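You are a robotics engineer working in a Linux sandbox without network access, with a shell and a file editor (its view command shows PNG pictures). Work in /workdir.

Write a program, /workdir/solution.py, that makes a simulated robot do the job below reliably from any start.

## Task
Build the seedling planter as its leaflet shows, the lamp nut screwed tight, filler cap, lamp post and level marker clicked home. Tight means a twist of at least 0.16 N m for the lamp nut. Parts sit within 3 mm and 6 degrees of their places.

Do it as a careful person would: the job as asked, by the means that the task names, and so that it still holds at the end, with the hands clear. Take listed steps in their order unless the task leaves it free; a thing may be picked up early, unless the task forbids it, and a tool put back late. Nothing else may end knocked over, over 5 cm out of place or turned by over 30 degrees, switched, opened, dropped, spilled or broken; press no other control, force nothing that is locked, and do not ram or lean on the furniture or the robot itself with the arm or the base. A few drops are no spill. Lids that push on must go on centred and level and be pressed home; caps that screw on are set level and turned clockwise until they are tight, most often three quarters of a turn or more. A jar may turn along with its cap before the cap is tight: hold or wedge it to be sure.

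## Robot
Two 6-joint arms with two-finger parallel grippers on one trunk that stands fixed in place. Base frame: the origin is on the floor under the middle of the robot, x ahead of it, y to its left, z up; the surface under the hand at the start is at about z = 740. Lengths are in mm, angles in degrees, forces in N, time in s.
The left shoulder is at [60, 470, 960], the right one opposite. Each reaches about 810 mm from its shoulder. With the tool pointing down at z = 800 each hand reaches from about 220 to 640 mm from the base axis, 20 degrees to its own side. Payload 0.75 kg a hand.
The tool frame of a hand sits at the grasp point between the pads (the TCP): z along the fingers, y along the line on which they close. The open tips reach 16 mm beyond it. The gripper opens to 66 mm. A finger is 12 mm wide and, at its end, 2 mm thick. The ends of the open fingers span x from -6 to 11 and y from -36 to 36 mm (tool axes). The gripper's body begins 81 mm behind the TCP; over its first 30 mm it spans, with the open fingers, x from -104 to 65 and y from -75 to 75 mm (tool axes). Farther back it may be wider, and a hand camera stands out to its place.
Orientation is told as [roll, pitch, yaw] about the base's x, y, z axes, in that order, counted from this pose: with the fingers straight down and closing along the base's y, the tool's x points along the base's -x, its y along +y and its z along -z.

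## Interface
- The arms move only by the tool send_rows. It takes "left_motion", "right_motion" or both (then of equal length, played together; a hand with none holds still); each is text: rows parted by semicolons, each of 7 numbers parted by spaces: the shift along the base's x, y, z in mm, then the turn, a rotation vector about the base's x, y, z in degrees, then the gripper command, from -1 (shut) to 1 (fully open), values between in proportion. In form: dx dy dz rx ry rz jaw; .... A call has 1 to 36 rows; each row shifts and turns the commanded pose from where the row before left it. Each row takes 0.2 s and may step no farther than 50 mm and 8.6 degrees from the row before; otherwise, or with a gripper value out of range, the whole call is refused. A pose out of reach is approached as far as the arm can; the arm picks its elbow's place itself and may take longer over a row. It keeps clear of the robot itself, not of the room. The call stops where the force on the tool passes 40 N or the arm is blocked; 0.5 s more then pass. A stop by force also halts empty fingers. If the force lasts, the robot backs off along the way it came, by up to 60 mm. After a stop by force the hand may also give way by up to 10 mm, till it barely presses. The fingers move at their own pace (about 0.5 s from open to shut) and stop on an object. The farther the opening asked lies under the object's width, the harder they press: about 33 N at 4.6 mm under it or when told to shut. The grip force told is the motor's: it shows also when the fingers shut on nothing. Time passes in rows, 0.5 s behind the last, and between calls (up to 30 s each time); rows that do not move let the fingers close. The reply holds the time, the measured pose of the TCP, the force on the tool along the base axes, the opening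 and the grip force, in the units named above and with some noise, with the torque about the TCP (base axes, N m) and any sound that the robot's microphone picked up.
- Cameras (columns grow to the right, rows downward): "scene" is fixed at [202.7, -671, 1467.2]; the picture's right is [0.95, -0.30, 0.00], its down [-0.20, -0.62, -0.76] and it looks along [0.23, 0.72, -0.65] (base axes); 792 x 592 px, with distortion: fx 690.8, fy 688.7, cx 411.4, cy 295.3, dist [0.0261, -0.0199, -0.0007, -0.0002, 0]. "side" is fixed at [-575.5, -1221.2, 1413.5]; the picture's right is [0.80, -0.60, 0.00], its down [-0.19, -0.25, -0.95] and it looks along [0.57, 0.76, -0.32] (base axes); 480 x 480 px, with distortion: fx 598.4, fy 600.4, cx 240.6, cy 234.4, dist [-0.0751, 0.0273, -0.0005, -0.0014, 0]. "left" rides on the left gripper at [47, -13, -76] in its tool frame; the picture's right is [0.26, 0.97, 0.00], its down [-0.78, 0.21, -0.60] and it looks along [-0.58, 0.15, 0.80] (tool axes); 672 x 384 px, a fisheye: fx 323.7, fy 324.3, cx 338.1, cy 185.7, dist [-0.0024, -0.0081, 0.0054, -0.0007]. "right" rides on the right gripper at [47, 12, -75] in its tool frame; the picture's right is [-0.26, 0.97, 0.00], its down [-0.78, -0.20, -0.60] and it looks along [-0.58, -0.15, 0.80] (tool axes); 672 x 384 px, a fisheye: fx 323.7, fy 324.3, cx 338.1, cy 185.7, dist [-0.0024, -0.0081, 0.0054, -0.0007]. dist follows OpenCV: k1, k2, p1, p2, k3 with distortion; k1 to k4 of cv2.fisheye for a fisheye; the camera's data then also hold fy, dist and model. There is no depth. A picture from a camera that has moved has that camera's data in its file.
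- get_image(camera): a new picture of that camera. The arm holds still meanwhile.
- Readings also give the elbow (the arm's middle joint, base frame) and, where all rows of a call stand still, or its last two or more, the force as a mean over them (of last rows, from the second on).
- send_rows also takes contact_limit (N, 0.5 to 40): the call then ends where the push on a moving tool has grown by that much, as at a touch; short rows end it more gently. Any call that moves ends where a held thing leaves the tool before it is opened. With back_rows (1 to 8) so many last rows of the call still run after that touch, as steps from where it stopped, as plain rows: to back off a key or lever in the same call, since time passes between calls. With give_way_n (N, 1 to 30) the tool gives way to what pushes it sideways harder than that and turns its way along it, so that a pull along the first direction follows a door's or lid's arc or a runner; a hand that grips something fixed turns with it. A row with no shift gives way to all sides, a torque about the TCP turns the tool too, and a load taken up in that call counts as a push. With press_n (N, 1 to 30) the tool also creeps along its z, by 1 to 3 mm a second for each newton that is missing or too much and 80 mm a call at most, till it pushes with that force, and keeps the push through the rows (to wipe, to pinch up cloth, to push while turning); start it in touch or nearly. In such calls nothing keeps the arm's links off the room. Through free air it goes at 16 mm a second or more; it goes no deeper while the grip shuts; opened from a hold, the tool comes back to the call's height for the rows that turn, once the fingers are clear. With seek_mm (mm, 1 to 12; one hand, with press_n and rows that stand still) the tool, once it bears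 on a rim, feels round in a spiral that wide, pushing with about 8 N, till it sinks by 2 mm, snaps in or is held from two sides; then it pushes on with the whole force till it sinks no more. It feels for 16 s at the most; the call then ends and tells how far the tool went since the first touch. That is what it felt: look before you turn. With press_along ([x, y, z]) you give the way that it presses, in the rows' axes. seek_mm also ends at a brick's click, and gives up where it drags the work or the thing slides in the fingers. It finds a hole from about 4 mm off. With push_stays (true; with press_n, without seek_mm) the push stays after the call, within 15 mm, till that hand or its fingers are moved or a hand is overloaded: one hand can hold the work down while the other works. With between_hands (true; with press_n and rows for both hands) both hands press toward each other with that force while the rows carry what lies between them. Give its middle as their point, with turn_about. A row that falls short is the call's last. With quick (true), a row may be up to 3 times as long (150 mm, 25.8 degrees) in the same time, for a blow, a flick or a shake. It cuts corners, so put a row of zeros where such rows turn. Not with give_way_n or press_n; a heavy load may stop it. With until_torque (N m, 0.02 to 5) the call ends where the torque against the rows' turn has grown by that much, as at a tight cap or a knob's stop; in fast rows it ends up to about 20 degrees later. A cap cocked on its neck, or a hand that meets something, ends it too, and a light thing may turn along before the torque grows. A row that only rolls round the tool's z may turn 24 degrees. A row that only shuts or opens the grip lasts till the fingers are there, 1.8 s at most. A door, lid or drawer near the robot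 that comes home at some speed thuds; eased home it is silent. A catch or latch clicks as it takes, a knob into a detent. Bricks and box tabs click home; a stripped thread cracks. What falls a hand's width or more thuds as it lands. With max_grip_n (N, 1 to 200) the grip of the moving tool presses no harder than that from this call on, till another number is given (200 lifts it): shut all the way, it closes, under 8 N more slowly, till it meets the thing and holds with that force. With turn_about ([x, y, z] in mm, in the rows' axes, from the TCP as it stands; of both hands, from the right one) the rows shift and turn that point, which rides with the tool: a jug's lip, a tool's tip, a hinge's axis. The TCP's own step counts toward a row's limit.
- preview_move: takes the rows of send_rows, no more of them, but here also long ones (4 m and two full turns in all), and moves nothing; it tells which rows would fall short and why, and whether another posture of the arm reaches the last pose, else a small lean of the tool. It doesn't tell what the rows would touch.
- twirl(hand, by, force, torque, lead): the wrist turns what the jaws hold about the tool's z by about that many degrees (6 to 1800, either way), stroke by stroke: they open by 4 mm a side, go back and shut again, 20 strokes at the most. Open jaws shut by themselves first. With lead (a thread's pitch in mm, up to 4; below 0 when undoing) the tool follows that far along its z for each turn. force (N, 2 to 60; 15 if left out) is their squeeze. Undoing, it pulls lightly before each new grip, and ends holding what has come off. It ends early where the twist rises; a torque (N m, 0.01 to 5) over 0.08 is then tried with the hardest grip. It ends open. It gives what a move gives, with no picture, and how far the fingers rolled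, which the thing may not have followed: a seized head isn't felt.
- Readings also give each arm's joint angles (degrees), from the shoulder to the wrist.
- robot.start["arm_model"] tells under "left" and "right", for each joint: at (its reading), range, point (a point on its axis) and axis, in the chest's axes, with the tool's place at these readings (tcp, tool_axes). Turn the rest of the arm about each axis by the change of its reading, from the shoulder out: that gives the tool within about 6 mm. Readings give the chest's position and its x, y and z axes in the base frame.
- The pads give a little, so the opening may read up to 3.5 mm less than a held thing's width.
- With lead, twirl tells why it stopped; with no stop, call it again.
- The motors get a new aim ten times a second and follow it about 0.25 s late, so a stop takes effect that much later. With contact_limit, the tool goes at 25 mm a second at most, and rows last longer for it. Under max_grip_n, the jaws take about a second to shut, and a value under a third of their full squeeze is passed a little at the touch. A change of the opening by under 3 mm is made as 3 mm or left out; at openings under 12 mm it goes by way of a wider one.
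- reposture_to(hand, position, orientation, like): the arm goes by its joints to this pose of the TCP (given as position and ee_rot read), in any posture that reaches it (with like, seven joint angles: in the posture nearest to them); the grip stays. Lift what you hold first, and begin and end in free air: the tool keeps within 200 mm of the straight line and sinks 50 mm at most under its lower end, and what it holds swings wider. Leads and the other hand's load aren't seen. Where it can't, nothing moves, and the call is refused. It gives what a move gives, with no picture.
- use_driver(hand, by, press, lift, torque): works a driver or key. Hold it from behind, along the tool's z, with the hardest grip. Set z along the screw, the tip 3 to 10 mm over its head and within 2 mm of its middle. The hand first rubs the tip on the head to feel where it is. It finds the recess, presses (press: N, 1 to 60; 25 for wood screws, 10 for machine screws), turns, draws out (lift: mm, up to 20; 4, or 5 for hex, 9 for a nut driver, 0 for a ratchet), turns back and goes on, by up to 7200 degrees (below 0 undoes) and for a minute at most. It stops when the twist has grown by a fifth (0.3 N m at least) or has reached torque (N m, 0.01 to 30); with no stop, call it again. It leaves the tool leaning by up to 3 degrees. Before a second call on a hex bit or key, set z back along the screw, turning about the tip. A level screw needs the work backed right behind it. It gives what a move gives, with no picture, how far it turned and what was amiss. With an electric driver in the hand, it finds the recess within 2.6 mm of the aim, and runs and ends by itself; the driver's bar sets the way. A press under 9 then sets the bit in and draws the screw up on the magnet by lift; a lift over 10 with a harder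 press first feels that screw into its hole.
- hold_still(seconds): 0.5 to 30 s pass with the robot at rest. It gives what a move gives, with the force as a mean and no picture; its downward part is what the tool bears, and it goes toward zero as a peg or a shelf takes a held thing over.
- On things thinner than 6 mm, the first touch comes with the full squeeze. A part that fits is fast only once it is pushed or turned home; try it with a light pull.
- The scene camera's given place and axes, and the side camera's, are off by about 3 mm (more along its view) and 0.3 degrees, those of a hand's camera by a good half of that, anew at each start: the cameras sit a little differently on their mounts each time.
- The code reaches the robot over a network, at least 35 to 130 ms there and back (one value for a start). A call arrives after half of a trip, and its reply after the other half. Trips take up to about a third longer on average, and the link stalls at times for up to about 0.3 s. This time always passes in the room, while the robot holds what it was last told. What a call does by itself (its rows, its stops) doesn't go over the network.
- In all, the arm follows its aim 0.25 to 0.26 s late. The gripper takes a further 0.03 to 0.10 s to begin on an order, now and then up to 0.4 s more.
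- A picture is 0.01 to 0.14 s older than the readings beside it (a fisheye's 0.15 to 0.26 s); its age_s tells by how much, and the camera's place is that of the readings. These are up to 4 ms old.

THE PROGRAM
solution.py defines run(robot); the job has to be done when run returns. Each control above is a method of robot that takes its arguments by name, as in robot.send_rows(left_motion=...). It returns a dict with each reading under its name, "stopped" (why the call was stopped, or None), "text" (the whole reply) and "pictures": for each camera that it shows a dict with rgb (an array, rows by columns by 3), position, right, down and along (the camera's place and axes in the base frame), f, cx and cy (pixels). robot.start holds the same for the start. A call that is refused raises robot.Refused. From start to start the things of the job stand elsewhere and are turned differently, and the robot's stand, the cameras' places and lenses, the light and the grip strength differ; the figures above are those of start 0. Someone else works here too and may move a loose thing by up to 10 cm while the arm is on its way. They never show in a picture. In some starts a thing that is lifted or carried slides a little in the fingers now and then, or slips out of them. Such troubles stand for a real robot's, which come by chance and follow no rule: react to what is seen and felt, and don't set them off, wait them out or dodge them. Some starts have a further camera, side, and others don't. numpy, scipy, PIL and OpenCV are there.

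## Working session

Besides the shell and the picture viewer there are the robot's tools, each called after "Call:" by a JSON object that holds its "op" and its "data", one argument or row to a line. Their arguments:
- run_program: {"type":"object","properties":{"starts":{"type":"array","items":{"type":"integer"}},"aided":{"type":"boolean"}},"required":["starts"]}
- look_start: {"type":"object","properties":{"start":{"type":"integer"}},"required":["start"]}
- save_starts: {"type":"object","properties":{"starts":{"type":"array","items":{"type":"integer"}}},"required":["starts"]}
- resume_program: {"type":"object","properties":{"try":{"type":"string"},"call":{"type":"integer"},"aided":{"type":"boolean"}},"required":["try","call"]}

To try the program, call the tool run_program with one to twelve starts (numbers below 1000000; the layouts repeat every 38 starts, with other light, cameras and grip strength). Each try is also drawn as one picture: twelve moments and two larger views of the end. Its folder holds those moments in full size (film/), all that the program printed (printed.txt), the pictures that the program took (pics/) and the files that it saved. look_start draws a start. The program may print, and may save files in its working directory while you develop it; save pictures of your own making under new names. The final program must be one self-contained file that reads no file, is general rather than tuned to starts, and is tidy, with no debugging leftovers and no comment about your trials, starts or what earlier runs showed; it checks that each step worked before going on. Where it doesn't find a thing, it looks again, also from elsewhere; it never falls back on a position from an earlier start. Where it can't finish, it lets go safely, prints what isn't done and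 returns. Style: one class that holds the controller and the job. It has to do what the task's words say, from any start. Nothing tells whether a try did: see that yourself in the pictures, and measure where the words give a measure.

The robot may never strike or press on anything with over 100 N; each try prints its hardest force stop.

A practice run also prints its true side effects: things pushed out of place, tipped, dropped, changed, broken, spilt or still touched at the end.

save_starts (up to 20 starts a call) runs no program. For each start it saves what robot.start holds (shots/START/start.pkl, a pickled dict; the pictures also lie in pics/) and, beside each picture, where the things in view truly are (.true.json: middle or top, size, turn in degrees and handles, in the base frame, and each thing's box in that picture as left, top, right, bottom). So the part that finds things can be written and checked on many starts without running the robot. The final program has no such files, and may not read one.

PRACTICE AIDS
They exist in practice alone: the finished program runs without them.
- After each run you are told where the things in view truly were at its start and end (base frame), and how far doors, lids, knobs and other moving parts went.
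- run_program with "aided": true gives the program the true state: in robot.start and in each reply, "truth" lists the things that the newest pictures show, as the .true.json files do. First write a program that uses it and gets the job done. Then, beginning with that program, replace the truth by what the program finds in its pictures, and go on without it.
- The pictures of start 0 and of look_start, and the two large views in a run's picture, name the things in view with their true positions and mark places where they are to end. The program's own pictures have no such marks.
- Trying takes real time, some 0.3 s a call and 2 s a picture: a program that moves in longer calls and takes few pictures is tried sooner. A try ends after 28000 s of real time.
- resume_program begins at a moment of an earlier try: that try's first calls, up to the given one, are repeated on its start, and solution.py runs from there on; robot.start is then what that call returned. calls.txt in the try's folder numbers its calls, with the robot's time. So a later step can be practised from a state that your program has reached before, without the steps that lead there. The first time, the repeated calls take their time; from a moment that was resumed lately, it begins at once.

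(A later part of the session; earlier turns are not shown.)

View /workdir/v/sheet6.jpg

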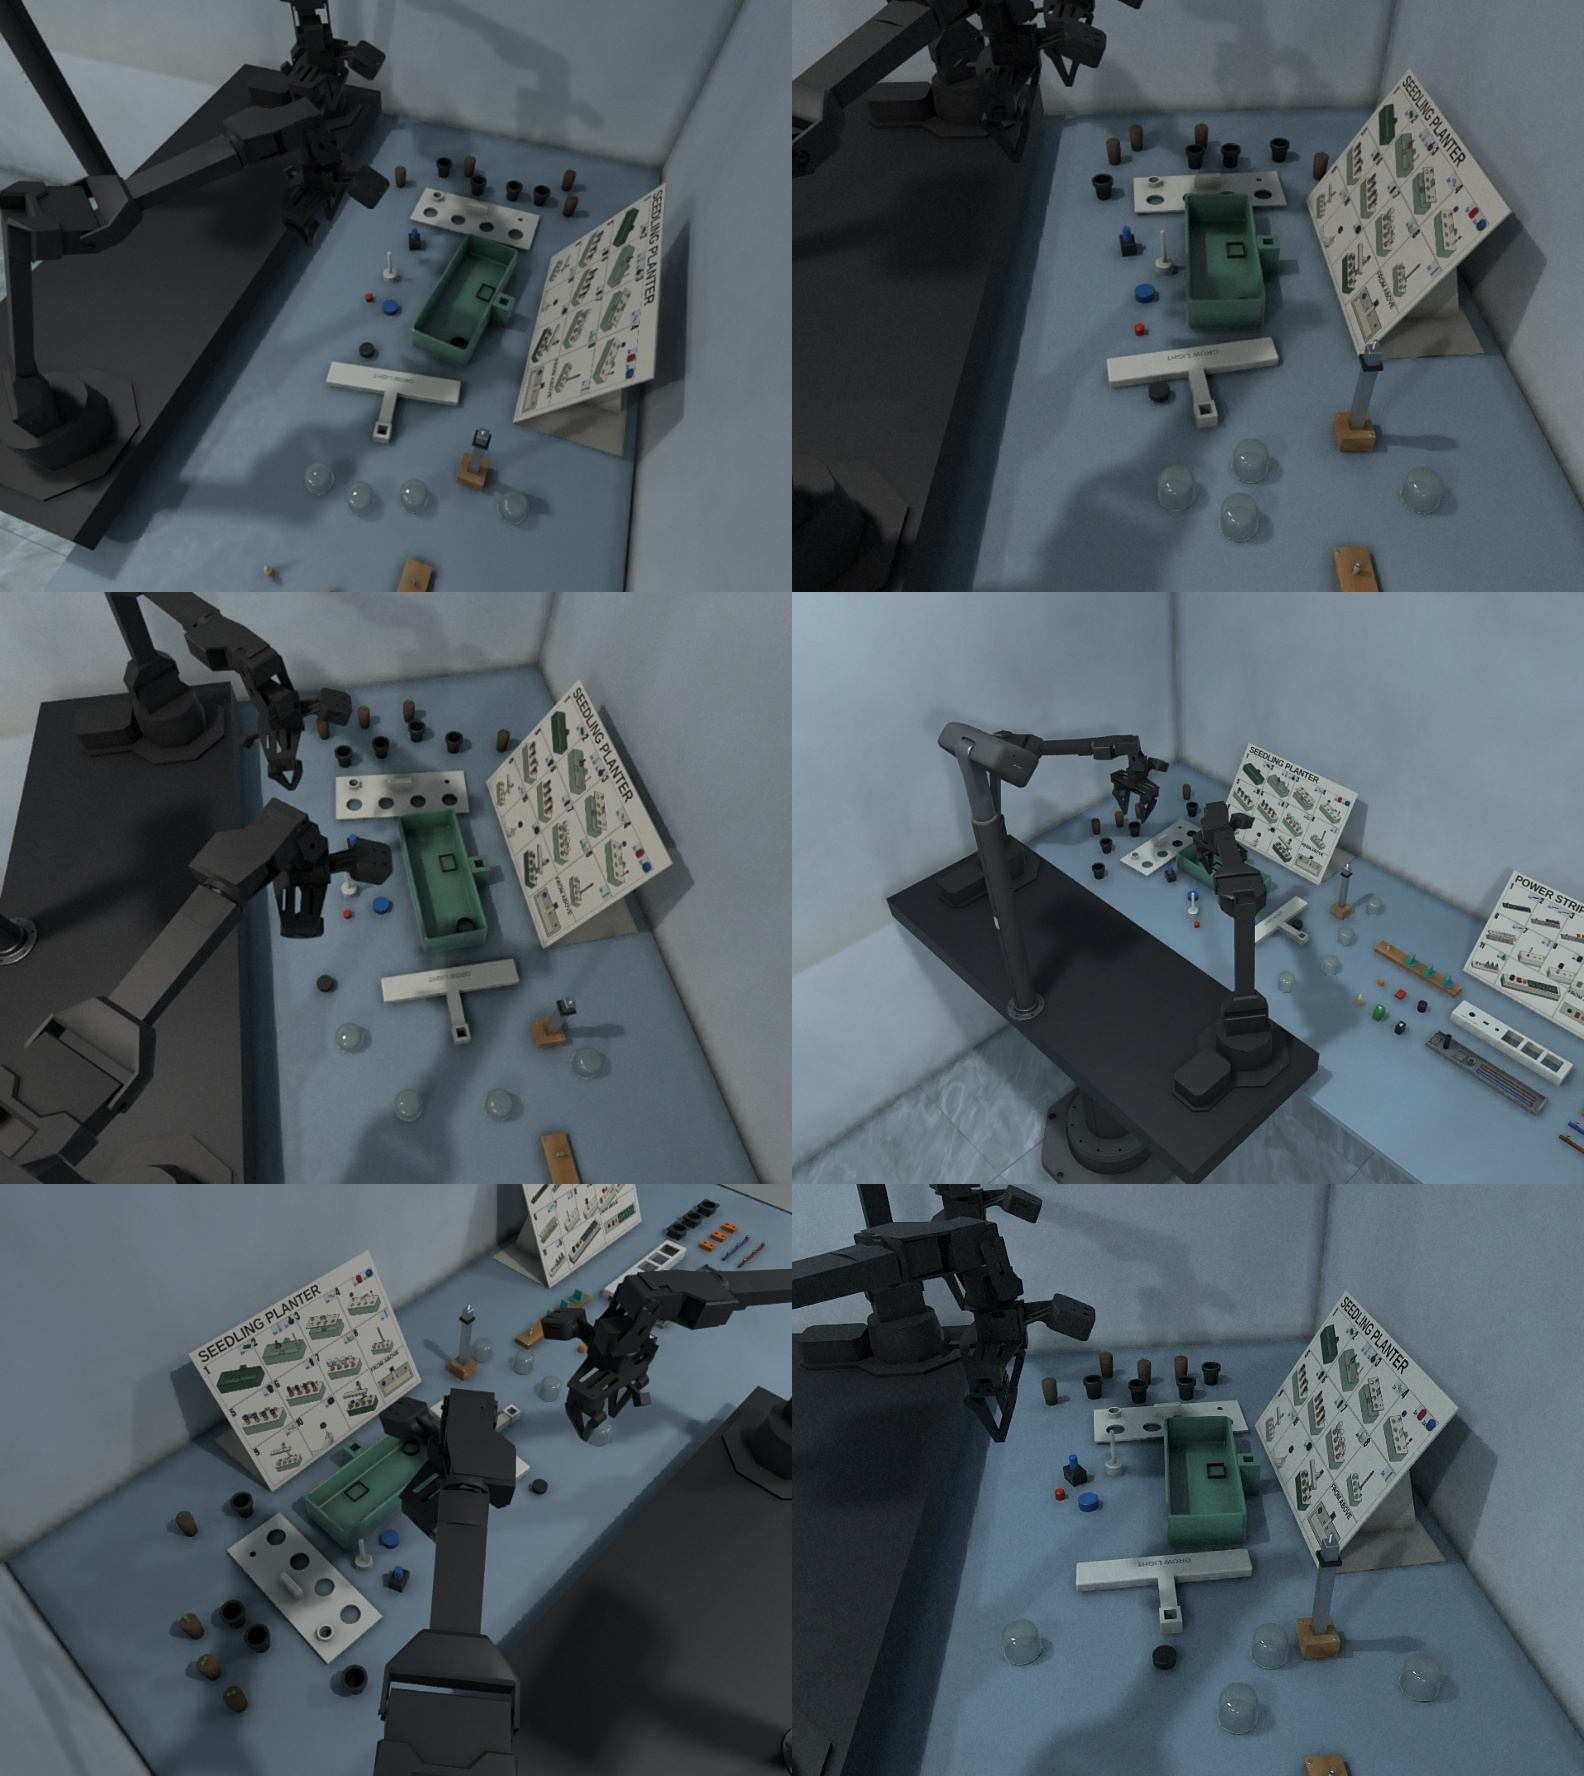

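```bash
cd /workdir
cat > solution.py <<'E'
import numpy as np, pickle, time, os, sys
from scipy.spatial.transform import Rotation as Rot
R0=np.diag([-1.,1,-1])
def run(robot):
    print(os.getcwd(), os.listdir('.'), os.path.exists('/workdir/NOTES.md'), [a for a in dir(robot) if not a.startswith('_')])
    log=[]
    st={'r':robot.start}
    def rec(tag,r):
        st['r']=r
        log.append((tag,r))
        print(tag,list(r.get('pictures',{})),r['text'].replace('\n',' | ') if len(log)<6 else (r['time_s'],r['stopped']))
        return r
    rec('start',robot.start)
    cmd={h:(np.array(robot.start[h+'_position']),Rot.from_euler('xyz',robot.start[h+'_ee_rot'],degrees=True)) for h in('left','right')}
    def go(h,p,e,jaw=1):
        p0,r0=cmd[h]; r1=Rot.from_euler('xyz',e,degrees=True)
        d=np.array(p)-p0; rv=(r1*r0.inv()).as_rotvec(degrees=True)
        n=int(max(np.linalg.norm(d)/35,np.linalg.norm(rv)/8,1))+1
        rows=[list(d/n)+list(rv/n)+[jaw]]*n+[[0]*6+[jaw]]*2
        t=time.time()
        r=rec('go',robot.send_rows(**{h+'_motion':';'.join(' '.join('%.3f'%v for v in w) for w in rows)}))
        cmd[h]=(np.array(p,float),r1)
        print('   ',h,p,e,'->',r[h+'_position'],r[h+'_ee_rot'],r[h+'_contact_force'],r[h+'_joint angles'],'%.1f'%(time.time()-t))
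    def pic(c):
        t=time.time()
        rec('pic '+c,robot.get_image(camera=c)); print('   %.1f'%(time.time()-t))
    go('right',[300,-300,1000],[0,0,0])
    for p,e in [([450,280,950],[0,0,0]),([480,280,860],[0,0,0]),([420,300,830],[0,0,0]),([600,300,830],[0,0,0]),([560,420,870],[0,0,0]),([400,420,850],[0,0,0]),
                ([380,120,880],[0,0,0]),([540,60,900],[0,0,0]),([560,40,850],[0,0,0]),([560,40,900],[0,0,-60]),([400,40,860],[0,0,0]),([300,300,1000],[0,0,0])]:
        go('left',p,e); pic('left')
    for p,e in [([450,-100,900],[0,0,0]),([520,-200,850],[0,0,0]),([520,-250,810],[0,0,0]),([400,-150,820],[0,0,0]),([560,-280,980],[0,0,0]),([600,-280,980],[0,-30,0]),([600,-280,900],[0,-30,0]),([620,-280,830],[0,-30,0]),
                ([520,-280,1000],[0,0,0]),([560,-40,880],[0,0,0]),([560,30,1000],[0,-30,0]),([620,30,950],[0,-30,0])]:
        go('right',p,e); pic('right')
    pic('scene')
    pickle.dump(log,open('log.pkl','wb'))
E
```

```text
(no output)
```

Call:
{"op": "run_program", "data": {
  "starts": [1],
  "aided": true
}}

```text
start 1: the program crashed; ended at 6 s after 5 calls; force stops 0; side effects: none; picture: runs/003_start1/film.png
truly, at the start (base frame, mm): planter trough middle [574.0, 36.0, 771.0], turned -99.0 degrees; water pump middle [397.0, 163.0, 765.0], turned -114.0 degrees; level float middle [413.0, 79.0, 782.0], turned -77.0 degrees; planter deck middle [548.0, 278.0, 757.0], turned 5.0 degrees; net pot middle [342.0, 301.0, 760.0], turned -106.0 degrees; seedling plug middle [372.0, 385.0, 770.0], turned -111.0 degrees; grow dome middle [338.0, -269.0, 760.0], turned -130.0 degrees; net pot middle [489.0, 405.0, 760.0], turned -110.0 degrees; seedling plug middle [528.0, 489.0, 770.0], turned -38.0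 degrees; grow dome middle [416.0, -371.0, 760.0], turned -126.0 degrees; net pot middle [596.0, 399.0, 760.0], turned -66.0 degrees; seedling plug middle [607.0, 509.0, 770.0], turned -2.0 degrees; grow dome middle [567.0, -377.0, 760.0], turned -73.0 degrees; net pot middle [777.0, 364.0, 760.0], turned -95.0 degrees; seedling plug middle [694.0, 472.0, 770.0], turned 53.0 degrees; grow dome middle [752.0, -351.0, 760.0], turned -87.0 degrees
truly, at the end (base frame, mm): planter trough middle [574.0, 36.0, 771.0], turned -99.0 degrees; water pump middle [397.0, 163.0, 765.0], turned -114.0 degrees; level float middle [413.0, 79.0, 782.0], turned -77.0 degrees; planter deck middle [548.0, 278.0, 757.0], turned 5.0 degrees; net pot middle [342.0, 301.0, 760.0], turned -106.0 degrees; seedling plug middle [372.0, 385.0, 770.0], turned -111.0 degrees; grow dome middle [338.0, -269.0, 760.0], turned -130.0 degrees; net pot middle [489.0, 405.0, 760.0], turned -110.0 degrees; seedling plug middle [528.0, 489.0, 770.0], turned -38.0 degrees; grow dome middle [416.0, -371.0, 760.0], turned -126.0 degrees; net pot middle [596.0, 399.0, 760.0], turned -66.0 degrees; seedling plug middle [607.0, 509.0, 770.0], turned -2.0 degrees; grow dome middle [567.0, -377.0, 760.0], turned -73.0 degrees; net pot middle [777.0, 364.0, 760.0], turned -95.0 degrees; seedling plug middle [694.0, 472.0, 770.0], turned 53.0 degrees; grow dome middle [752.0, -351.0, 760.0], turned -87.0 degrees
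 409.0, 1232.1] | right_position: [299.6, -300.8, 1002.5] | right_ee_rot: [0.0, 0.5, 0.1] | right_contact_force: [7.9, 6.7, 2.4] | right_mean force: [8.41, 6.57, 2.91] | right_ft_torque: [-0.14, 0.21, -0.02] | right_finger_gap: 65.9 | right_grip_force: 0.1 | right_joint angles: [35.0, -10.9, 0.0, 113.1, 0.3, 78.2, 34.8] | right_elbow: [61.9, -469.1, 1266.1] | left joints allow a turn about the tool's z of: [200.0, -150.0] | chest position: [-0.1, -0.2, 960.2] | chest axes: [[1.0, 0.0, 0.0], [0.0, 1.0, 0.0], [0.0, 0.0, 1.0]]
    left [450, 280, 950] [0, 0, 0] -> [448.5, 279.7, 957.2] [-0.5, -0.8, -0.2] [1.0, -1.8, 5.7] [26.0, 15.8, 0.0, 88.8, 0.1, 74.6, 25.8] 2.1
pic left ['left'] taken
   1.7
go [] time_s: 6.0 | left_position: [476.9, 280.5, 865.1] | left_ee_rot: [-0.3, -0.4, -0.2] | left_contact_force: [-4.7, 0.6, 5.1] | left_mean force: [-3.95, 1.0, 3.57] | left_ft_torque: [0.26, 0.3, -0.04] | left_finger_gap: 65.9 | left_grip_force: 0.1 | left_joint angles: [24.4, 26.9, 0.0, 90.0, 0.2, 62.6, 24.0] | left_elbow: [232.1, 391.8, 1200.9] | right_position: [299.4, -301.0, 1002.4] | right_ee_rot: [0.0, 0.5, 0.1] | right_contact_force: [7.2, 5.5, 2.9] | right_mean force: [7.64, 6.07, 2.21] | right_ft_torque: [-0.14, 0.18, -0.07] | right_finger_gap: 65.9 | right_grip_force: 0.1 | right_joint angles: [35.0, -10.9, 0.0, 113.2, 0.3, 78.2, 34.8] | right_elbow: [61.0, -469.0, 1266.0] | left joints allow a turn about the tool's z of: [200.0, -150.0] | chest position: [-0.1, -0.2, 960.2] | chest axes: [[1.0, 0.0, 0.0], [0.0, 1.0, 0.0], [0.0, 0.0, 1.0]]
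    left [480, 280, 860] [0, 0, 0] -> [476.9, 280.5, 865.1] [-0.3, -0.4, -0.2] [-4.7, 0.6, 5.1] [24.4, 26.9, 0.0, 90.0, 0.2, 62.6, 24.0] 1.3
Traceback (most recent call last):
  File "solution.py", line 30, in run
    go('left',p,e); pic('left')
                    ~~~^^^^^^^^
  File "solution.py", line 26, in pic
    rec('pic '+c,robot.get_image(camera=c)); print('   %.1f'%(time.time()-t))
    ~~~^^^^^^^^^^^^^^^^^^^^^^^^^^^^^^^^^^^^
  File "solution.py", line 11, in rec
    print(tag,list(r.get('pictures',{})),r['text'].replace('\n',' | ') if len(log)<6 else (r['time_s'],r['stopped']))
                                                                                           ~^^^^^^^^^^
KeyError: 'time_s'
```

```bash
cd /workdir; ls -R runs/003_start1; cat runs/003_start1/printed.txt | cut -c1-1500; cat runs/003_start1/calls.txt | cut -c1-300
```

```text
runs/003_start1:
calls.txt
film
film.png
pics
printed.txt
solution.py

runs/003_start1/film:
00_0s.png
01_0s.png
02_0s.png
03_6s.png
04_6s.png
05_6s.png
06_6s.png
07_6s.png
08_6s.png
09_6s.png
10_6s.png
11_6s.png

runs/003_start1/pics:
000_left.json
000_left.png
000_right.json
000_right.png
000_scene.json
000_scene.png
000_side.json
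000_side.png
003_left.json
003_left.png
006_left.json
006_left.png
/workdir/runs/003_start1 ['.link', 'solution.py', 'printed.txt', 'pics'] True ['Refused', 'start']
start ['scene', 'right', 'left', 'side'] time_s: 0.0 | left_position: [361.3, 210.6, 1060.3] | left_ee_rot: [0.3, 0.5, -0.1] | left_contact_force: [-0.4, -1.3, 0.8] | left_ft_torque: [0.05, 0.03, 0.0] | left_finger_gap: 65.9 | left_grip_force: 0.0 | left_joint angles: [40.7, 7.9, 0.0, 80.0, 0.1, 92.7, 40.6] | left_elbow: [136.0, 405.0, 1249.0] | right_position: [337.9, -105.4, 1044.1] | right_ee_rot: [-0.6, 0.5, 0.0] | right_contact_force: [-0.1, -0.2, 0.4] | right_ft_torque: [0.03, -0.04, -0.04] | right_finger_gap: 65.9 | right_grip_force: 0.0 | right_joint angles: [52.7, 20.7, 0.0, 64.6, 0.0, 95.4, 52.6] | right_elbow: [158.1, -341.1, 1220.0] | chest position: [-0.1, -0.2, 960.2] | chest axes: [[1.0, 0.0004, 0.0], [-0.0004, 1.0, 0.0], [0.0, 0.0, 1.0]]
go [] time_s: 2.2 | left_position: [361.3, 210.3, 1060.3] | left_ee_rot: [0.3, 0.6, -0.1] | left_contact_force: [-0.9, -0.7, 0.2] | left_mean force: [-0.42, -0.42, 0.57] | left_ft_torque: [0.05, 0.0, 0.02] | left_finger_gap: 65.9 | left_grip_force: 0.0 | left_joint angles: [40.7, 7.9, 0.0, 80.0, 0.2, 92.7, 40.6] | left_elbow: [136.0, 405.0, 1249.0] | right_position: [299.8, -300.5, 1002.7] | right_ee_rot: [0.0, 0.5, 0.2] | right_contact_force: [9.0, 8.7, 2.8] | right_mean force: [8.45, 7.05, 3.01] | right_ft_torque: [-0.18, 0.22, -0.07] | right_finger_gap: 65.9 | right_grip_force: 0.1 | right_joint angles: [35.1, -10.8, 0.0, 113.0, 0.3, 78.3, 34.8] | right_elbow: [61.9, -469.1, 1266.1] | right joints allow a turn about the tool's z of: [140.0, -210.0] | chest position: [-0.1, -0.2, 960.2] | chest axes: [[1.0, 0.0, 0.0], [0.0, 1.0, 0.0], [0.0, 0.0, 1.0]]
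    right [300, -300, 1000] [0, 0, 0] -> [299.8, -300.5, 1002.7] [0.0, 0.5, 0.2] [9.0, 8.7, 2.8] [35.1, -10.8, 0.0, 113.0, 0.3, 78.3, 34.8] 1.9
go [] time_s: 4.2 | left_position: [448.5, 279.7, 957.2] | left_ee_rot: [-0.5, -0.8, -0.2] | left_contact_force: [1.0, -1.8, 5.7] | left_mean force: [1.71, -1.1, 5.68] | left_ft_torque: [0.26, 0.3, 0.05] | left_finger_gap: 65.9 | left_grip_force: 0.1 | left_joint angles: [26.0, 15.8, 0.0, 88.8, 0.1, 74.6, 25.8] | left_elbow: [185.0, 409.0, 1232.1] | right_position: [299.6, -300.8, 1002.5] | right_ee_rot: [0.0, 0.5, 0.1] | right_contact_force: [7.9, 6.7, 2.4] | right_mean force: [8.41, 6.57, 2.91] | right_ft_torque: [-0.14, 0.21, -0.02] | right_finger_gap: 65.9 | right_grip_force: 0.1 | right_joint angles: [35.0, -10.9, 0.0, 113.1, 0.3, 78.2, 34.8] | right_elbow: [61.9, -469.1, 1266.1] | left joints allow a turn about the tool's z of: [200.0, -150.0] | chest position: [-0.1, -0.2, 960.2] | chest axes: [[1.0, 0.0, 0.0], [0.0, 1.0, 0.0], [0.0, 0.0, 1.0]]
    left [450, 280, 950] [0, 0, 0] -> [448.5, 279.7, 957.2] [-0.5, -0.8, -0.2] [1.0, -1.8, 5.7] [26.0, 15.8, 0.0, 88.8, 0.1, 74.6, 25.8] 2.1
pic left ['left'] taken
   1.7
go [] time_s: 6.0 | left_position: [476.9, 280.5, 865.1] | left_ee_rot: [-0.3, -0.4, -0.2] | left_contact_force: [-4.7, 0.6, 5.1] | left_mean force: [-3.95, 1.0, 3.57] | left_ft_torque: [0.26, 0.3, -0.04] | left_finger_gap: 65.9 | left_grip_force: 0.1 | left_joint angles: [24.4, 26.9, 0.0, 90.0, 0.2, 62.6, 24.0] | left_elbow: [232.1, 391.8, 1200.9] | right_position: [299.4, -301.0, 1002.4] | right_ee_rot: [0.0, 0.5, 0.1] | right_contact_force: [7.2, 5.5, 2.9] | right_mean force: [7.64, 6.07, 2.21] | right_ft_torque: [-0.14, 0.18, -0.07] | right_finger_gap: 65.9 | right_grip_force: 0.1 | right_joint angles: [35.0,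 -10.9, 0.0, 113.2, 0.3, 78.2, 34.8] | right_elbow: [61.0, -469.0, 1266.0] | left joints allow a turn about the tool's z of: [200.0, -150.0] | chest position: [-0.1, -0.2, 960.2] | chest axes: [[1.0, 0.0, 0.0], [0.0, 1.0, 0.0], [0.0, 0.0, 1.0]]
    left [480, 280, 860] [0, 0, 0] -> [476.9, 280.5, 865.1] [-0.3, -0.4, -0.2] [-4.7, 0.6, 5.1] [24.4, 26.9, 0.0, 90.0, 0.2, 62.6, 24.0] 1.3
Traceback (most recent call last):
  File "solution.py", line 30, in run
    go('left',p,e); pic('left')
                    ~~~^^^^^^^^
  File "solution.py", line 26, in pic
    rec('pic '+c,robot.get_image(camera=c)); print('   %.1f'%(time.time()-t))
    ~~~^^^^^^^^^^^^^^^^^^^^^^^^^^^^^^^^^^^^
  File "solution.py", line 11, in rec
    print(tag,list(r.get('pictures',{})),r['text'].replace('\n',' | ') if len(log)<6 else (r['time_s'],r['stopped']))
                                                                                           ~^^^^^^^^^^
KeyError: 'time_s'
1 2.2 s send_rows
2 4.2 s send_rows
3 4.3 s get_image
4 6.0 s send_rows
5 6.1 s get_image
```

```bash
cd /workdir; python3 - <<'E'
s=open('solution.py').read()
s=s.replace("        print(tag,list(r.get('pictures',{})),r['text'].replace('\\n',' | ') if len(log)<6 else (r['time_s'],r['stopped']))\n","        if r['stopped']: print(r['text'])\n")
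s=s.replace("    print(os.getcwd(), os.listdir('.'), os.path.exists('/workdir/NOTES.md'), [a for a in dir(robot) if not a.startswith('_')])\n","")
s=s.replace("; print('   %.1f'%(time.time()-t))","")
open('solution.py','w').write(s)
E
```

```text
(no output)
```

Call:
{"op": "run_program", "data": {
  "starts": [1],
  "aided": true
}}

```text
start 1: the program ran to its end; ended at 50 s after 50 calls; force stops 0; side effects: none; picture: runs/004_start1/film.png
truly, at the start (base frame, mm): planter trough middle [574.0, 36.0, 771.0], turned -99.0 degrees; water pump middle [397.0, 163.0, 765.0], turned -114.0 degrees; level float middle [413.0, 79.0, 782.0], turned -77.0 degrees; planter deck middle [548.0, 278.0, 757.0], turned 5.0 degrees; net pot middle [342.0, 301.0, 760.0], turned -106.0 degrees; seedling plug middle [372.0, 385.0, 770.0], turned -111.0 degrees; grow dome middle [338.0, -269.0, 760.0], turned -130.0 degrees; net pot middle [489.0, 405.0, 760.0], turned -110.0 degrees; seedling plug middle [528.0, 489.0, 770.0], turned -38.0 degrees; grow dome middle [416.0, -371.0, 760.0], turned -126.0 degrees; net pot middle [596.0, 399.0, 760.0], turned -66.0 degrees; seedling plug middle [607.0, 509.0, 770.0], turned -2.0 degrees; grow dome middle [567.0, -377.0, 760.0], turned -73.0 degrees; net pot middle [777.0, 364.0, 760.0], turned -95.0 degrees; seedling plug middle [694.0, 472.0, 770.0], turned 53.0 degrees; grow dome middle [752.0, -351.0, 760.0], turned -87.0 degrees
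truly, at the end (base frame, mm): planter trough middle [574.0, 36.0, 771.0], turned -99.0 degrees; water pump middle [397.0, 163.0, 765.0], turned -114.0 degrees; level float middle [413.0, 79.0, 782.0], turned -77.0 degrees; planter deck middle [548.0, 278.0, 757.0], turned 5.0 degrees; net pot middle [342.0, 301.0, 760.0], turned -106.0 degrees; seedling plug middle [372.0, 385.0, 770.0], turned -111.0 degrees; grow dome middle [338.0, -269.0, 760.0], turned -130.0 degrees; net pot middle [489.0, 405.0, 760.0], turned -110.0 degrees; seedling plug middle [528.0, 489.0, 770.0], turned -38.0 degrees; grow dome middle [416.0, -371.0, 760.0], turned -126.0 degrees; net pot middle [596.0, 399.0, 760.0], turned -66.0 degrees; seedling plug middle [607.0, 509.0, 770.0], turned -2.0 degrees; grow dome middle [567.0, -377.0, 760.0], turned -73.0 degrees; net pot middle [777.0, 364.0, 760.0], turned -95.0 degrees; seedling plug middle [694.0, 472.0, 770.0], turned 53.0 degrees; grow dome middle [752.0, -351.0, 760.0], turned -87.0 degrees
7.4, 27.7, 0.0, 85.3, -0.1, 66.6, 47.3] 2.4
    left [540, 60, 900] [0, 0, 0] -> [500.7, 76.1, 895.4] [-0.3, -0.6, 0.0] [-13.8, 13.2, -0.8] [41.9, 61.7, 0.0, 19.6, -0.1, 98.1, 41.7] 1.3
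    left [560, 40, 850] [0, 0, 0] -> [502.2, 74.8, 889.6] [-0.2, -0.4, 0.0] [-13.7, 10.6, 2.5] [41.8, 64.2, 0.0, 15.8, -0.1, 99.6, 41.7] 0.8
    left [560, 40, 900] [0, 0, -60] -> [497.9, 78.1, 870.7] [1.1, 2.0, -11.0] [2.1, -1.4, -5.1] [41.8, 68.1, 0.0, 11.5, 0.1, 102.7, 30.8] 1.1
    left [400, 40, 860] [0, 0, 0] -> [340.8, 80.8, 838.8] [1.9, -1.6, 48.6] [12.2, -15.0, -3.9] [54.6, 34.7, 0.0, 82.0, -1.1, 65.6, 103.7] 2.0
    left [300, 300, 1000] [0, 0, 0] -> [244.5, 334.4, 998.2] [0.2, -1.0, 48.7] [8.4, -8.6, 0.6] [37.2, -23.4, 0.0, 125.1, -1.0, 78.3, 86.0] 2.2
    right [450, -100, 900] [0, 0, 0] -> [447.5, -103.6, 902.3] [0.5, -0.1, 0.1] [-15.6, -15.2, -2.0] [43.3, 39.4, 0.0, 60.5, 0.3, 79.8, 43.1] 2.0
    right [520, -200, 850] [0, 0, 0] -> [517.9, -201.3, 856.9] [0.7, -0.4, 0.0] [-0.9, 1.1, 4.0] [30.3, 41.2, 0.0, 66.2, 0.4, 72.0, 30.0] 1.4
    right [520, -250, 810] [0, 0, 0] -> [513.7, -253.0, 802.7] [0.0, 1.1, 0.1] [14.0, 7.9, -1.4] [25.4, 41.4, 0.0, 77.1, 0.6, 62.6, 24.9] 1.3
    right [400, -150, 820] [0, 0, 0] -> [395.0, -156.4, 810.9] [-0.6, 1.1, 0.0] [12.1, 10.5, -4.6] [42.9, 33.3, 0.0, 90.6, 0.4, 57.3, 42.6] 1.8
    right [560, -280, 980] [0, 0, 0] -> [558.2, -280.0, 981.8] [0.6, 0.1, 0.0] [-23.1, -8.5, -6.8] [20.7, 38.7, 0.0, 46.6, 0.6, 94.6, 20.7] 2.1
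    right [600, -280, 980] [0, -30, 0] -> [600.6, -280.8, 964.1] [-0.2, -28.3, 0.6] [19.0, 7.4, 2.1] [23.0, 27.2, 0.0, 74.2, -13.2, 53.0, 28.0] 1.6
    right [600, -280, 900] [0, -30, 0] -> [598.5, -281.5, 905.9] [0.8, -30.4, 0.1] [4.1, 0.2, 5.5] [23.0, 29.2, 0.0, 83.3, -16.6, 40.1, 32.7] 1.2
    right [620, -280, 830] [0, -30, 0] -> [613.4, -280.3, 830.0] [0.4, -29.6, 0.5] [-14.1, -5.1, 2.4] [22.4, 38.7, 0.0, 82.0, -19.1, 32.9, 35.4] 1.2
    right [520, -280, 1000] [0, 0, 0] -> [520.1, -279.9, 984.7] [-0.1, 1.8, 0.0] [-2.2, -1.7, -7.4] [22.2, 30.6, 0.0, 60.2, 0.6, 91.0, 22.1] 1.9
    right [560, -40, 880] [0, 0, 0] -> [541.8, -142.3, 932.2] [0.8, -0.3, 0.1] [-12.8, -8.6, -1.7] [34.1, 59.2, 0.0, 17.5, 0.5, 102.6, 34.0] 1.4
    right [560, 30, 1000] [0, -30, 0] -> [541.8, -82.4, 1007.9] [-1.0, -23.5, 0.9] [5.7, 5.3, -2.2] [44.1, 55.5, 0.0, 13.0, -16.6, 94.5, 39.5] 1.3
    right [620, 30, 950] [0, -30, 0] -> [545.6, -82.8, 1000.8] [-1.4, -23.5, 1.2] [2.9, 4.1, -3.9] [43.9, 56.7, 0.0, 12.1, -16.8, 94.3, 39.2] 1.1
```

```bash
cd /workdir; cat > v/m.py <<'E'
import sys,cv2,numpy as np
def montage(files,out,cols=2,scale=1,gamma=1.0):
    ims=[]
    for f in files:
        im=cv2.imread(f) if isinstance(f,str) else f
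        if scale!=1: im=cv2.resize(im,None,fx=scale,fy=scale,interpolation=cv2.INTER_CUBIC if scale>1 else cv2.INTER_AREA)
        if gamma!=1: im=(255*(im/255.)**gamma).astype(np.uint8)
        if isinstance(f,str): cv2.putText(im,f.split('/')[-1][:-4],(5,15),0,.5,(0,255,255),1)
        ims.append(im)
    h=max(i.shape[0] for i in ims);w=max(i.shape[1] for i in ims)
    ims=[cv2.copyMakeBorder(i,0,h-i.shape[0],0,w-i.shape[1],0) for i in ims]
    while len(ims)%cols: ims.append(np.zeros_like(ims[0]))
    cv2.imwrite(out,np.vstack([np.hstack(ims[i:i+cols]) for i in range(0,len(ims),cols)]))
if __name__=='__main__':
    montage(sys.argv[5:],sys.argv[1],int(sys.argv[2]),float(sys.argv[3]),float(sys.argv[4]))
E
ls runs/004_start1/pics/*.png | xargs -n1 basename | tr '\n' ' '; P=runs/004_start1/pics; python3 v/m.py v/a.jpg 2 1 0.8 $(ls $P/*left.png | sed -n 2,9p);  python3 v/m.py v/b.jpg 2 1 0.8 $(ls $P/*right.png | sed -n 2,9p)
```

```text
000_left.png 000_right.png 000_scene.png 000_side.png 003_left.png 006_left.png 008_left.png 010_left.png 013_left.png 015_left.png 018_left.png 020_left.png 022_left.png 024_left.png 027_left.png 029_left.png 032_right.png 034_right.png 036_right.png 039_right.png 041_right.png 043_right.png 046_right.png 048_right.png 050_right.png 053_right.png 055_right.png 057_right.png 058_scene.png 
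```

View /workdir/v/a.jpg

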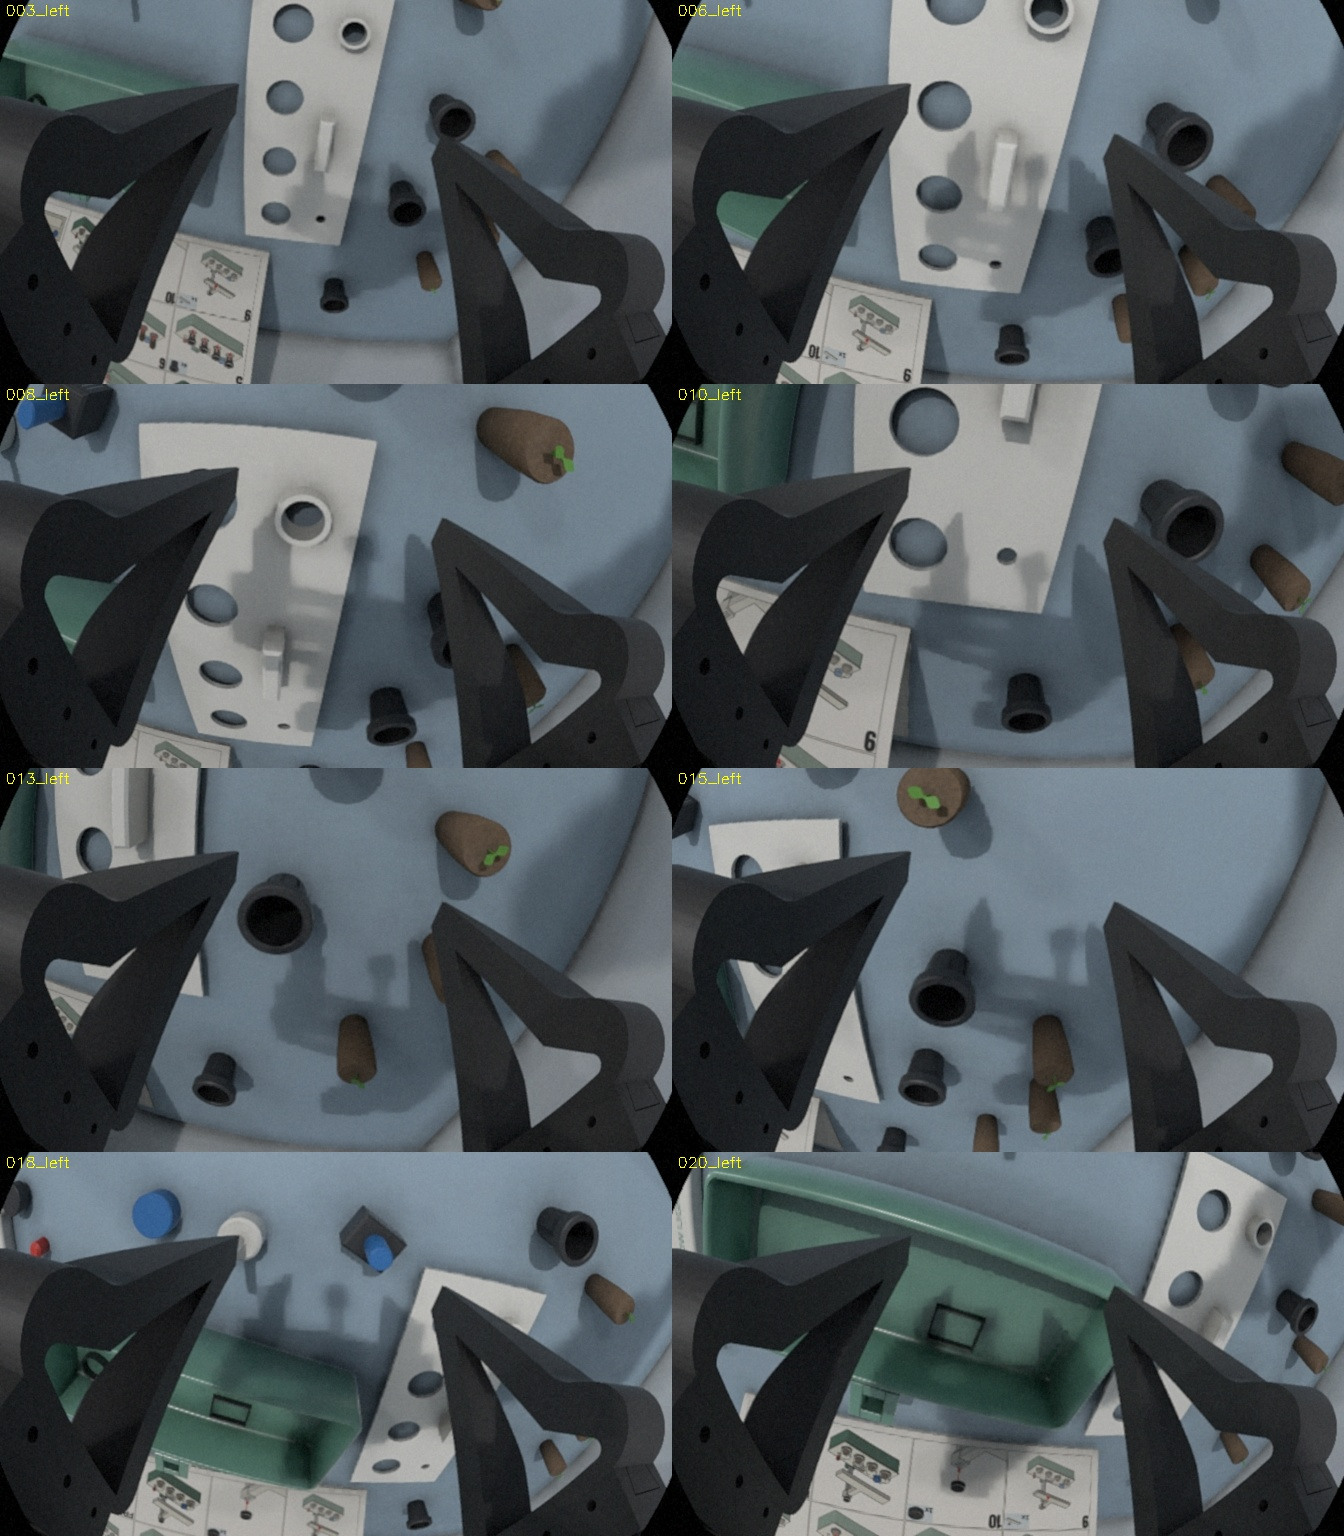

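View /workdir/v/b.jpg

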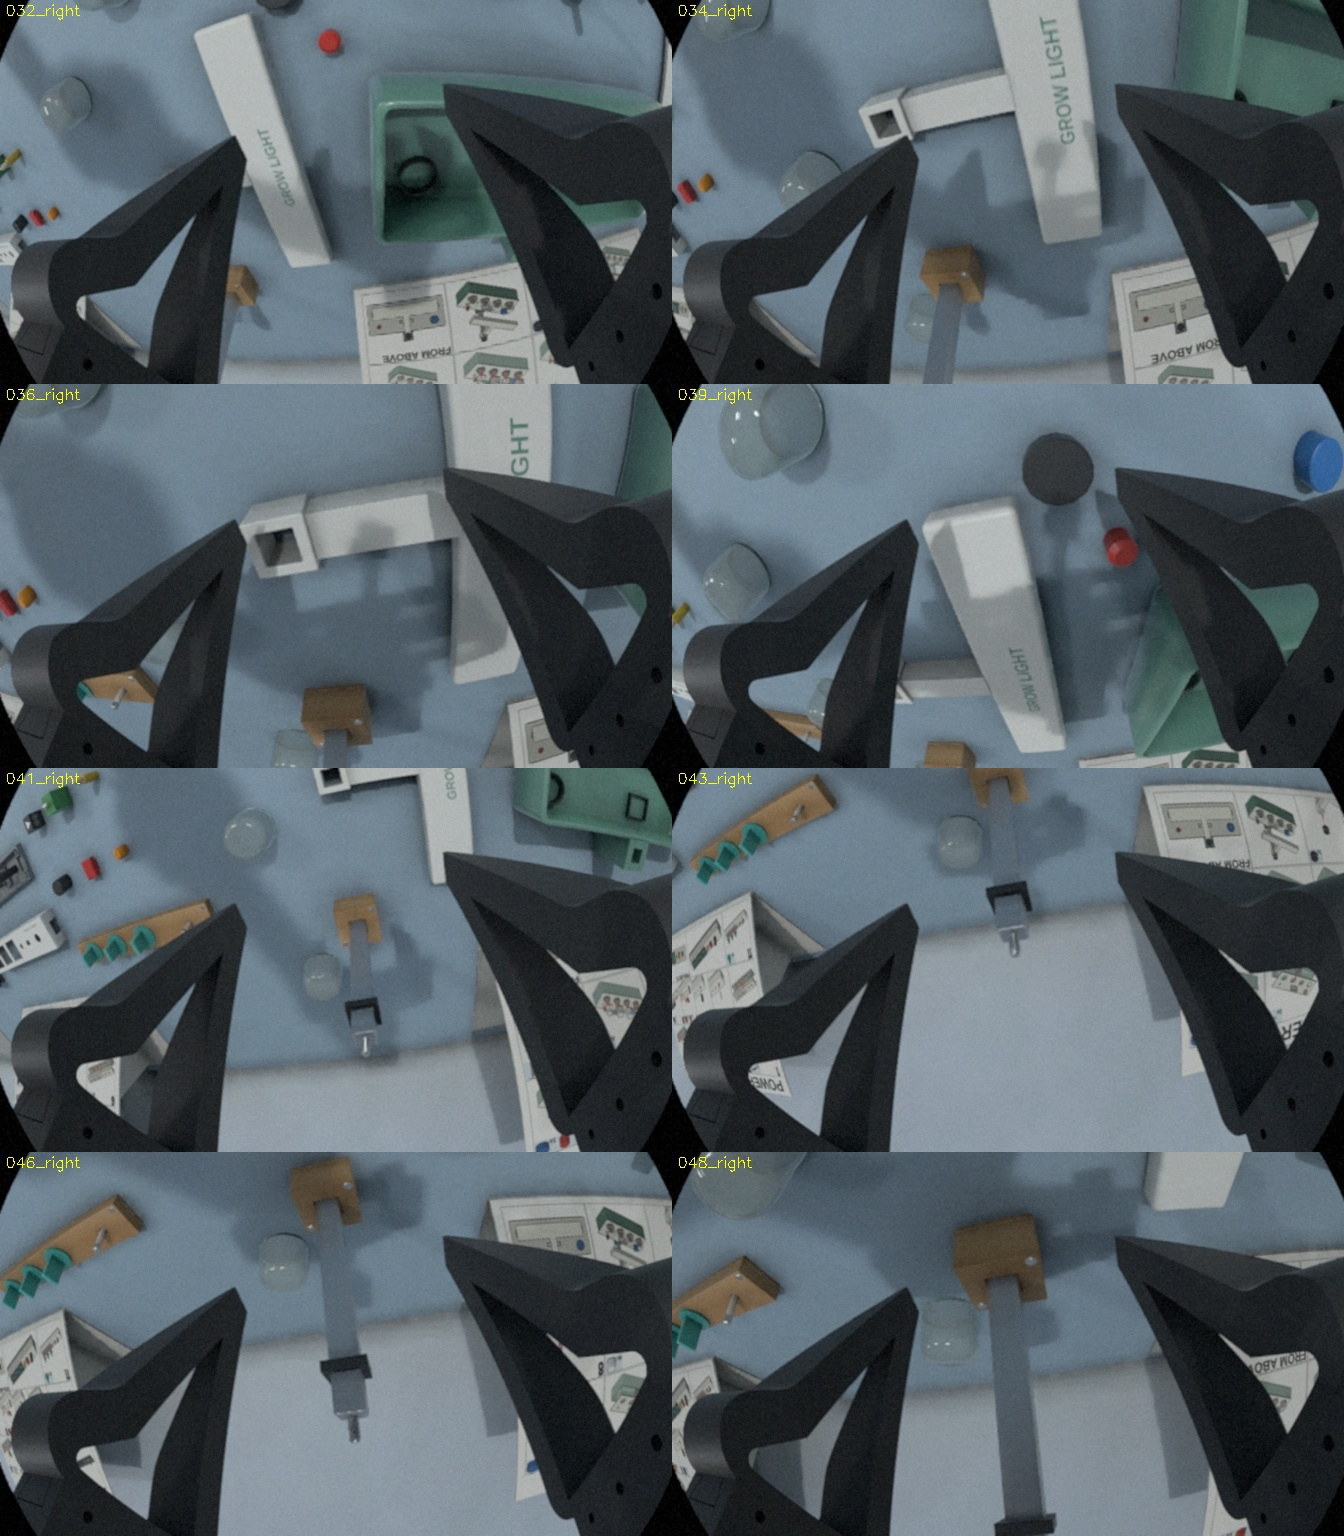

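```bash
cd /workdir; cat > kin.py <<'E'
import numpy as np
from scipy.spatial.transform import Rotation as Rot
R0=np.diag([-1.,1,-1])
J=[0,1,3,4,5,6]
def rv(v):
    v=np.asarray(v,float);t=np.linalg.norm(v)
    if t<1e-12: return np.eye(3)
    k=v/t;K=np.array([[0,-k[2],k[1]],[k[2],0,-k[0]],[-k[1],k[0],0]])
    return np.eye(3)+np.sin(t)*K+(1-np.cos(t))*K@K
def lg(R): return Rot.from_matrix(R).as_rotvec()
def eul(e): return Rot.from_euler('xyz',e,degrees=True).as_matrix()@R0
class Arm:
    def __init__(s,m,chest=(0,0,960)):
        s.at=np.array(m['at'])[J];s.pt=np.array(m['point'])[J]+chest;s.ax=np.array(m['axis'])[J];s.ax/=np.linalg.norm(s.ax,axis=1)[:,None]
        s.tcp=np.array(m['tcp'])+chest;u,_,v=np.linalg.svd(np.array(m['tool_axes']).T);s.R=u@v;s.rng=np.array(m['range'])[J]
    def fk(s,q,full=False):
        R=np.eye(3);t=np.zeros(3);P=[];A=[]
        for i in range(6):
            P.append(R@s.pt[i]+t);A.append(R@s.ax[i])
            r=rv(s.ax[i]*np.radians(q[i]-s.at[i]))
            t=t+R@(s.pt[i]-r@s.pt[i]);R=R@r
        p=R@s.tcp+t
        if full: return p,R@s.R,np.array(P),np.array(A)
        return p,R@s.R
    def jac(s,q):
        p,R,P,A=s.fk(q,True)
        return np.vstack([np.cross(A,p-P).T,A.T])
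    def ik(s,p,R,q):
        q=np.array(q,float)
        for i in range(50):
            p0,R0_=s.fk(q);e=np.r_[p-p0,200*lg(R@R0_.T)]
            if np.linalg.norm(e)<1e-3: break
            Jm=s.jac(q)*np.array([1,1,1,200,200,200])[:,None]
            d=np.degrees(np.linalg.solve(Jm.T@Jm+1*np.eye(6),Jm.T@e));q+=d*min(1,15/abs(d).max())
        return q,np.linalg.norm(e)
E
cat > v/k1.py <<'E'
import sys;sys.path.insert(0,'/workdir')
from kin import *
import pickle
np.set_printoptions(precision=2,suppress=True,linewidth=200)
log=pickle.load(open('runs/004_start1/log.pkl','rb'))
st=log[0][1]
print(st.keys()); print([k for k in log[2][1]], log[2][1].get('truth',[None])[0])
A={h:Arm(st['arm_model'][h]) for h in('left','right')}
for h in A:
    p,R,P,Ax=A[h].fk(np.zeros(6),True);print(h,p,R,P,Ax,sep='\n')
T=[('right',[300,-300,1000],[0,0,0])]+[('left',p,e) for p,e in [([450,280,950],[0,0,0]),([480,280,860],[0,0,0]),([420,300,830],[0,0,0]),([600,300,830],[0,0,0]),([560,420,870],[0,0,0]),([400,420,850],[0,0,0]),
                ([380,120,880],[0,0,0]),([540,60,900],[0,0,0]),([560,40,850],[0,0,0]),([560,40,900],[0,0,-60]),([400,40,860],[0,0,0]),([300,300,1000],[0,0,0])]]+[('right',p,e) for p,e in [([450,-100,900],[0,0,0]),([520,-200,850],[0,0,0]),([520,-250,810],[0,0,0]),([400,-150,820],[0,0,0]),([560,-280,980],[0,0,0]),([600,-280,980],[0,-30,0]),([600,-280,900],[0,-30,0]),([620,-280,830],[0,-30,0]),
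                ([520,-280,1000],[0,0,0]),([560,-40,880],[0,0,0]),([560,30,1000],[0,-30,0]),([620,30,950],[0,-30,0])]]
G=[r for t,r in log if t=='go']
last={h:A[h].at for h in A}
for (h,p,e),r in zip(T,G):
    q=np.array(r[h+'_joint angles'])[J];pp,R=A[h].fk(q)
    qc,err=A[h].ik(np.array(p),eul(e),q)
    tau=A[h].jac(q).T@np.r_[np.array(r[h+'_mean force'])/1000,r[h+'_ft_torque']]
    print(h[0],'fkerr',pp-r[h+'_position'],'qc-q',qc-q,'dir',np.sign(np.round(q-last[h])).astype(int),'tau',tau);last[h]=q
print(G[8]['text'][-600:])
E
python3 v/k1.py
```

```text
dict_keys(['stopped', 'text', 'time_s', 'left_position', 'left_ee_rot', 'left_contact_force', 'left_ft_torque', 'left_finger_gap', 'left_grip_force', 'left_joint angles', 'left_elbow', 'right_position', 'right_ee_rot', 'right_contact_force', 'right_ft_torque', 'right_finger_gap', 'right_grip_force', 'right_joint angles', 'right_elbow', 'chest position', 'chest axes', 'truth', 'pictures', 'arm_model'])
['stopped', 'text', 'time_s', 'left_position', 'left_ee_rot', 'left_contact_force', 'left_mean force', 'left_ft_torque', 'left_finger_gap', 'left_grip_force', 'left_joint angles', 'left_elbow', 'right_position', 'right_ee_rot', 'right_contact_force', 'right_mean force', 'right_ft_torque', 'right_finger_gap', 'right_grip_force', 'right_joint angles', 'right_elbow', "left joints allow a turn about the tool's z of", 'chest position', 'chest axes', 'truth', 'pictures'] {'name': 'planter trough', 'centre': [574.0, 36.0, 771.0], 'size': [290.0, 156.0, 62.0], 'yaw': -99.0, 'tilt': 0, 'foot_top_z': [740.0, 802.0]}
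left
[ 119.59  470.01 1759.75]
[[ 1.  0. -0.]
 [-0.  1. -0.]
 [ 0.  0.  1.]]
[[  60.    470.    912.  ]
 [  60.    470.    960.  ]
 [ 119.61  469.99 1259.99]
 [ 119.64  469.99 1459.95]
 [ 119.6   470.06 1559.93]
 [ 119.6   470.06 1664.74]]
[[ 0.  0. -1.]
 [-0.  1.  0.]
 [-0.  1.  0.]
 [-0. -0. -1.]
 [-0.  1. -0.]
 [-0.  0. -1.]]
right
[ 119.49 -470.05 1759.71]
[[ 1. -0. -0.]
 [ 0.  1.  0.]
 [ 0. -0.  1.]]
[[  60.   -470.    911.9 ]
 [  60.   -470.    960.  ]
 [ 119.55 -470.04 1259.97]
 [ 119.49 -470.01 1459.99]
 [ 119.57 -470.   1560.  ]
 [ 119.52 -469.99 1664.71]]
[[ 0.  0.  1.]
 [ 0.  1.  0.]
 [ 0.  1.  0.]
 [ 0. -0.  1.]
 [-0.  1. -0.]
 [ 0.  0.  1.]]
r fkerr [ 0.04  0.23 -0.02] qc-q [ 0.21 -0.14  0.66 -0.28 -0.99  0.45] dir [-1 -1  1  0 -1 -1] tau [ 0.19 -0.13 -3.48  0.18 -1.9   0.07]
l fkerr [-0.24  0.6  -0.17] qc-q [-0.03  1.2  -0.4  -0.08  0.03  0.12] dir [-1  1  1  0 -1 -1] tau [ 0.05 -2.08 -1.84 -0.04 -0.04  0.05]
l fkerr [ 0.09 -0.29 -0.04] qc-q [-0.06  1.24 -1.04 -0.18  0.33  0.28] dir [-1  1  1  0 -1 -1] tau [ 0.37 -0.87  0.76  0.01  1.18 -0.04]
l fkerr [-0.33  0.23 -0.33] qc-q [ 0.27 -0.8  -0.58 -0.18  0.01  0.61] dir [ 1 -1  1  0 -1  1] tau [-0.17  0.37 -4.11 -0.16 -2.53 -0.07]
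l fkerr [ 0.22  0.6  -0.34] qc-q [ 0.07  1.38 -2.65 -0.29  1.51  0.22] dir [-1  1 -1  0  1 -1] tau [ 0.06  2.    5.16 -0.04  3.82  0.04]
l fkerr [-0.22  0.37 -0.3 ] qc-q [ 0.21 -1.59 -0.81 -0.5   0.44  0.46] dir [-1 -1  1  0 -1 -1] tau [ 0.27 -0.33 -5.14  0.02 -3.65 -0.  ]
l fkerr [-0.2   0.29  0.06] qc-q [ 0.57 -0.6  -0.37 -0.59 -0.19  1.21] dir [ 1 -1  1  0 -1  1] tau [-0.12  0.34 -3.8  -0.18 -2.21 -0.09]
l fkerr [-0.15  0.16 -0.2 ] qc-q [ 0.16  1.14 -1.76  0.13  1.04  0.19] dir [ 1  1 -1 -1  1  1] tau [-0.03  1.11  4.66  0.03  2.74 -0.01]Traceback (most recent call last):
  File "/workdir/v/k1.py", line 19, in <module>
    tau=A[h].jac(q).T@np.r_[np.array(r[h+'_mean force'])/1000,r[h+'_ft_torque']]
                                     ~^^^^^^^^^^^^^^^^^
KeyError: 'left_mean force'
```

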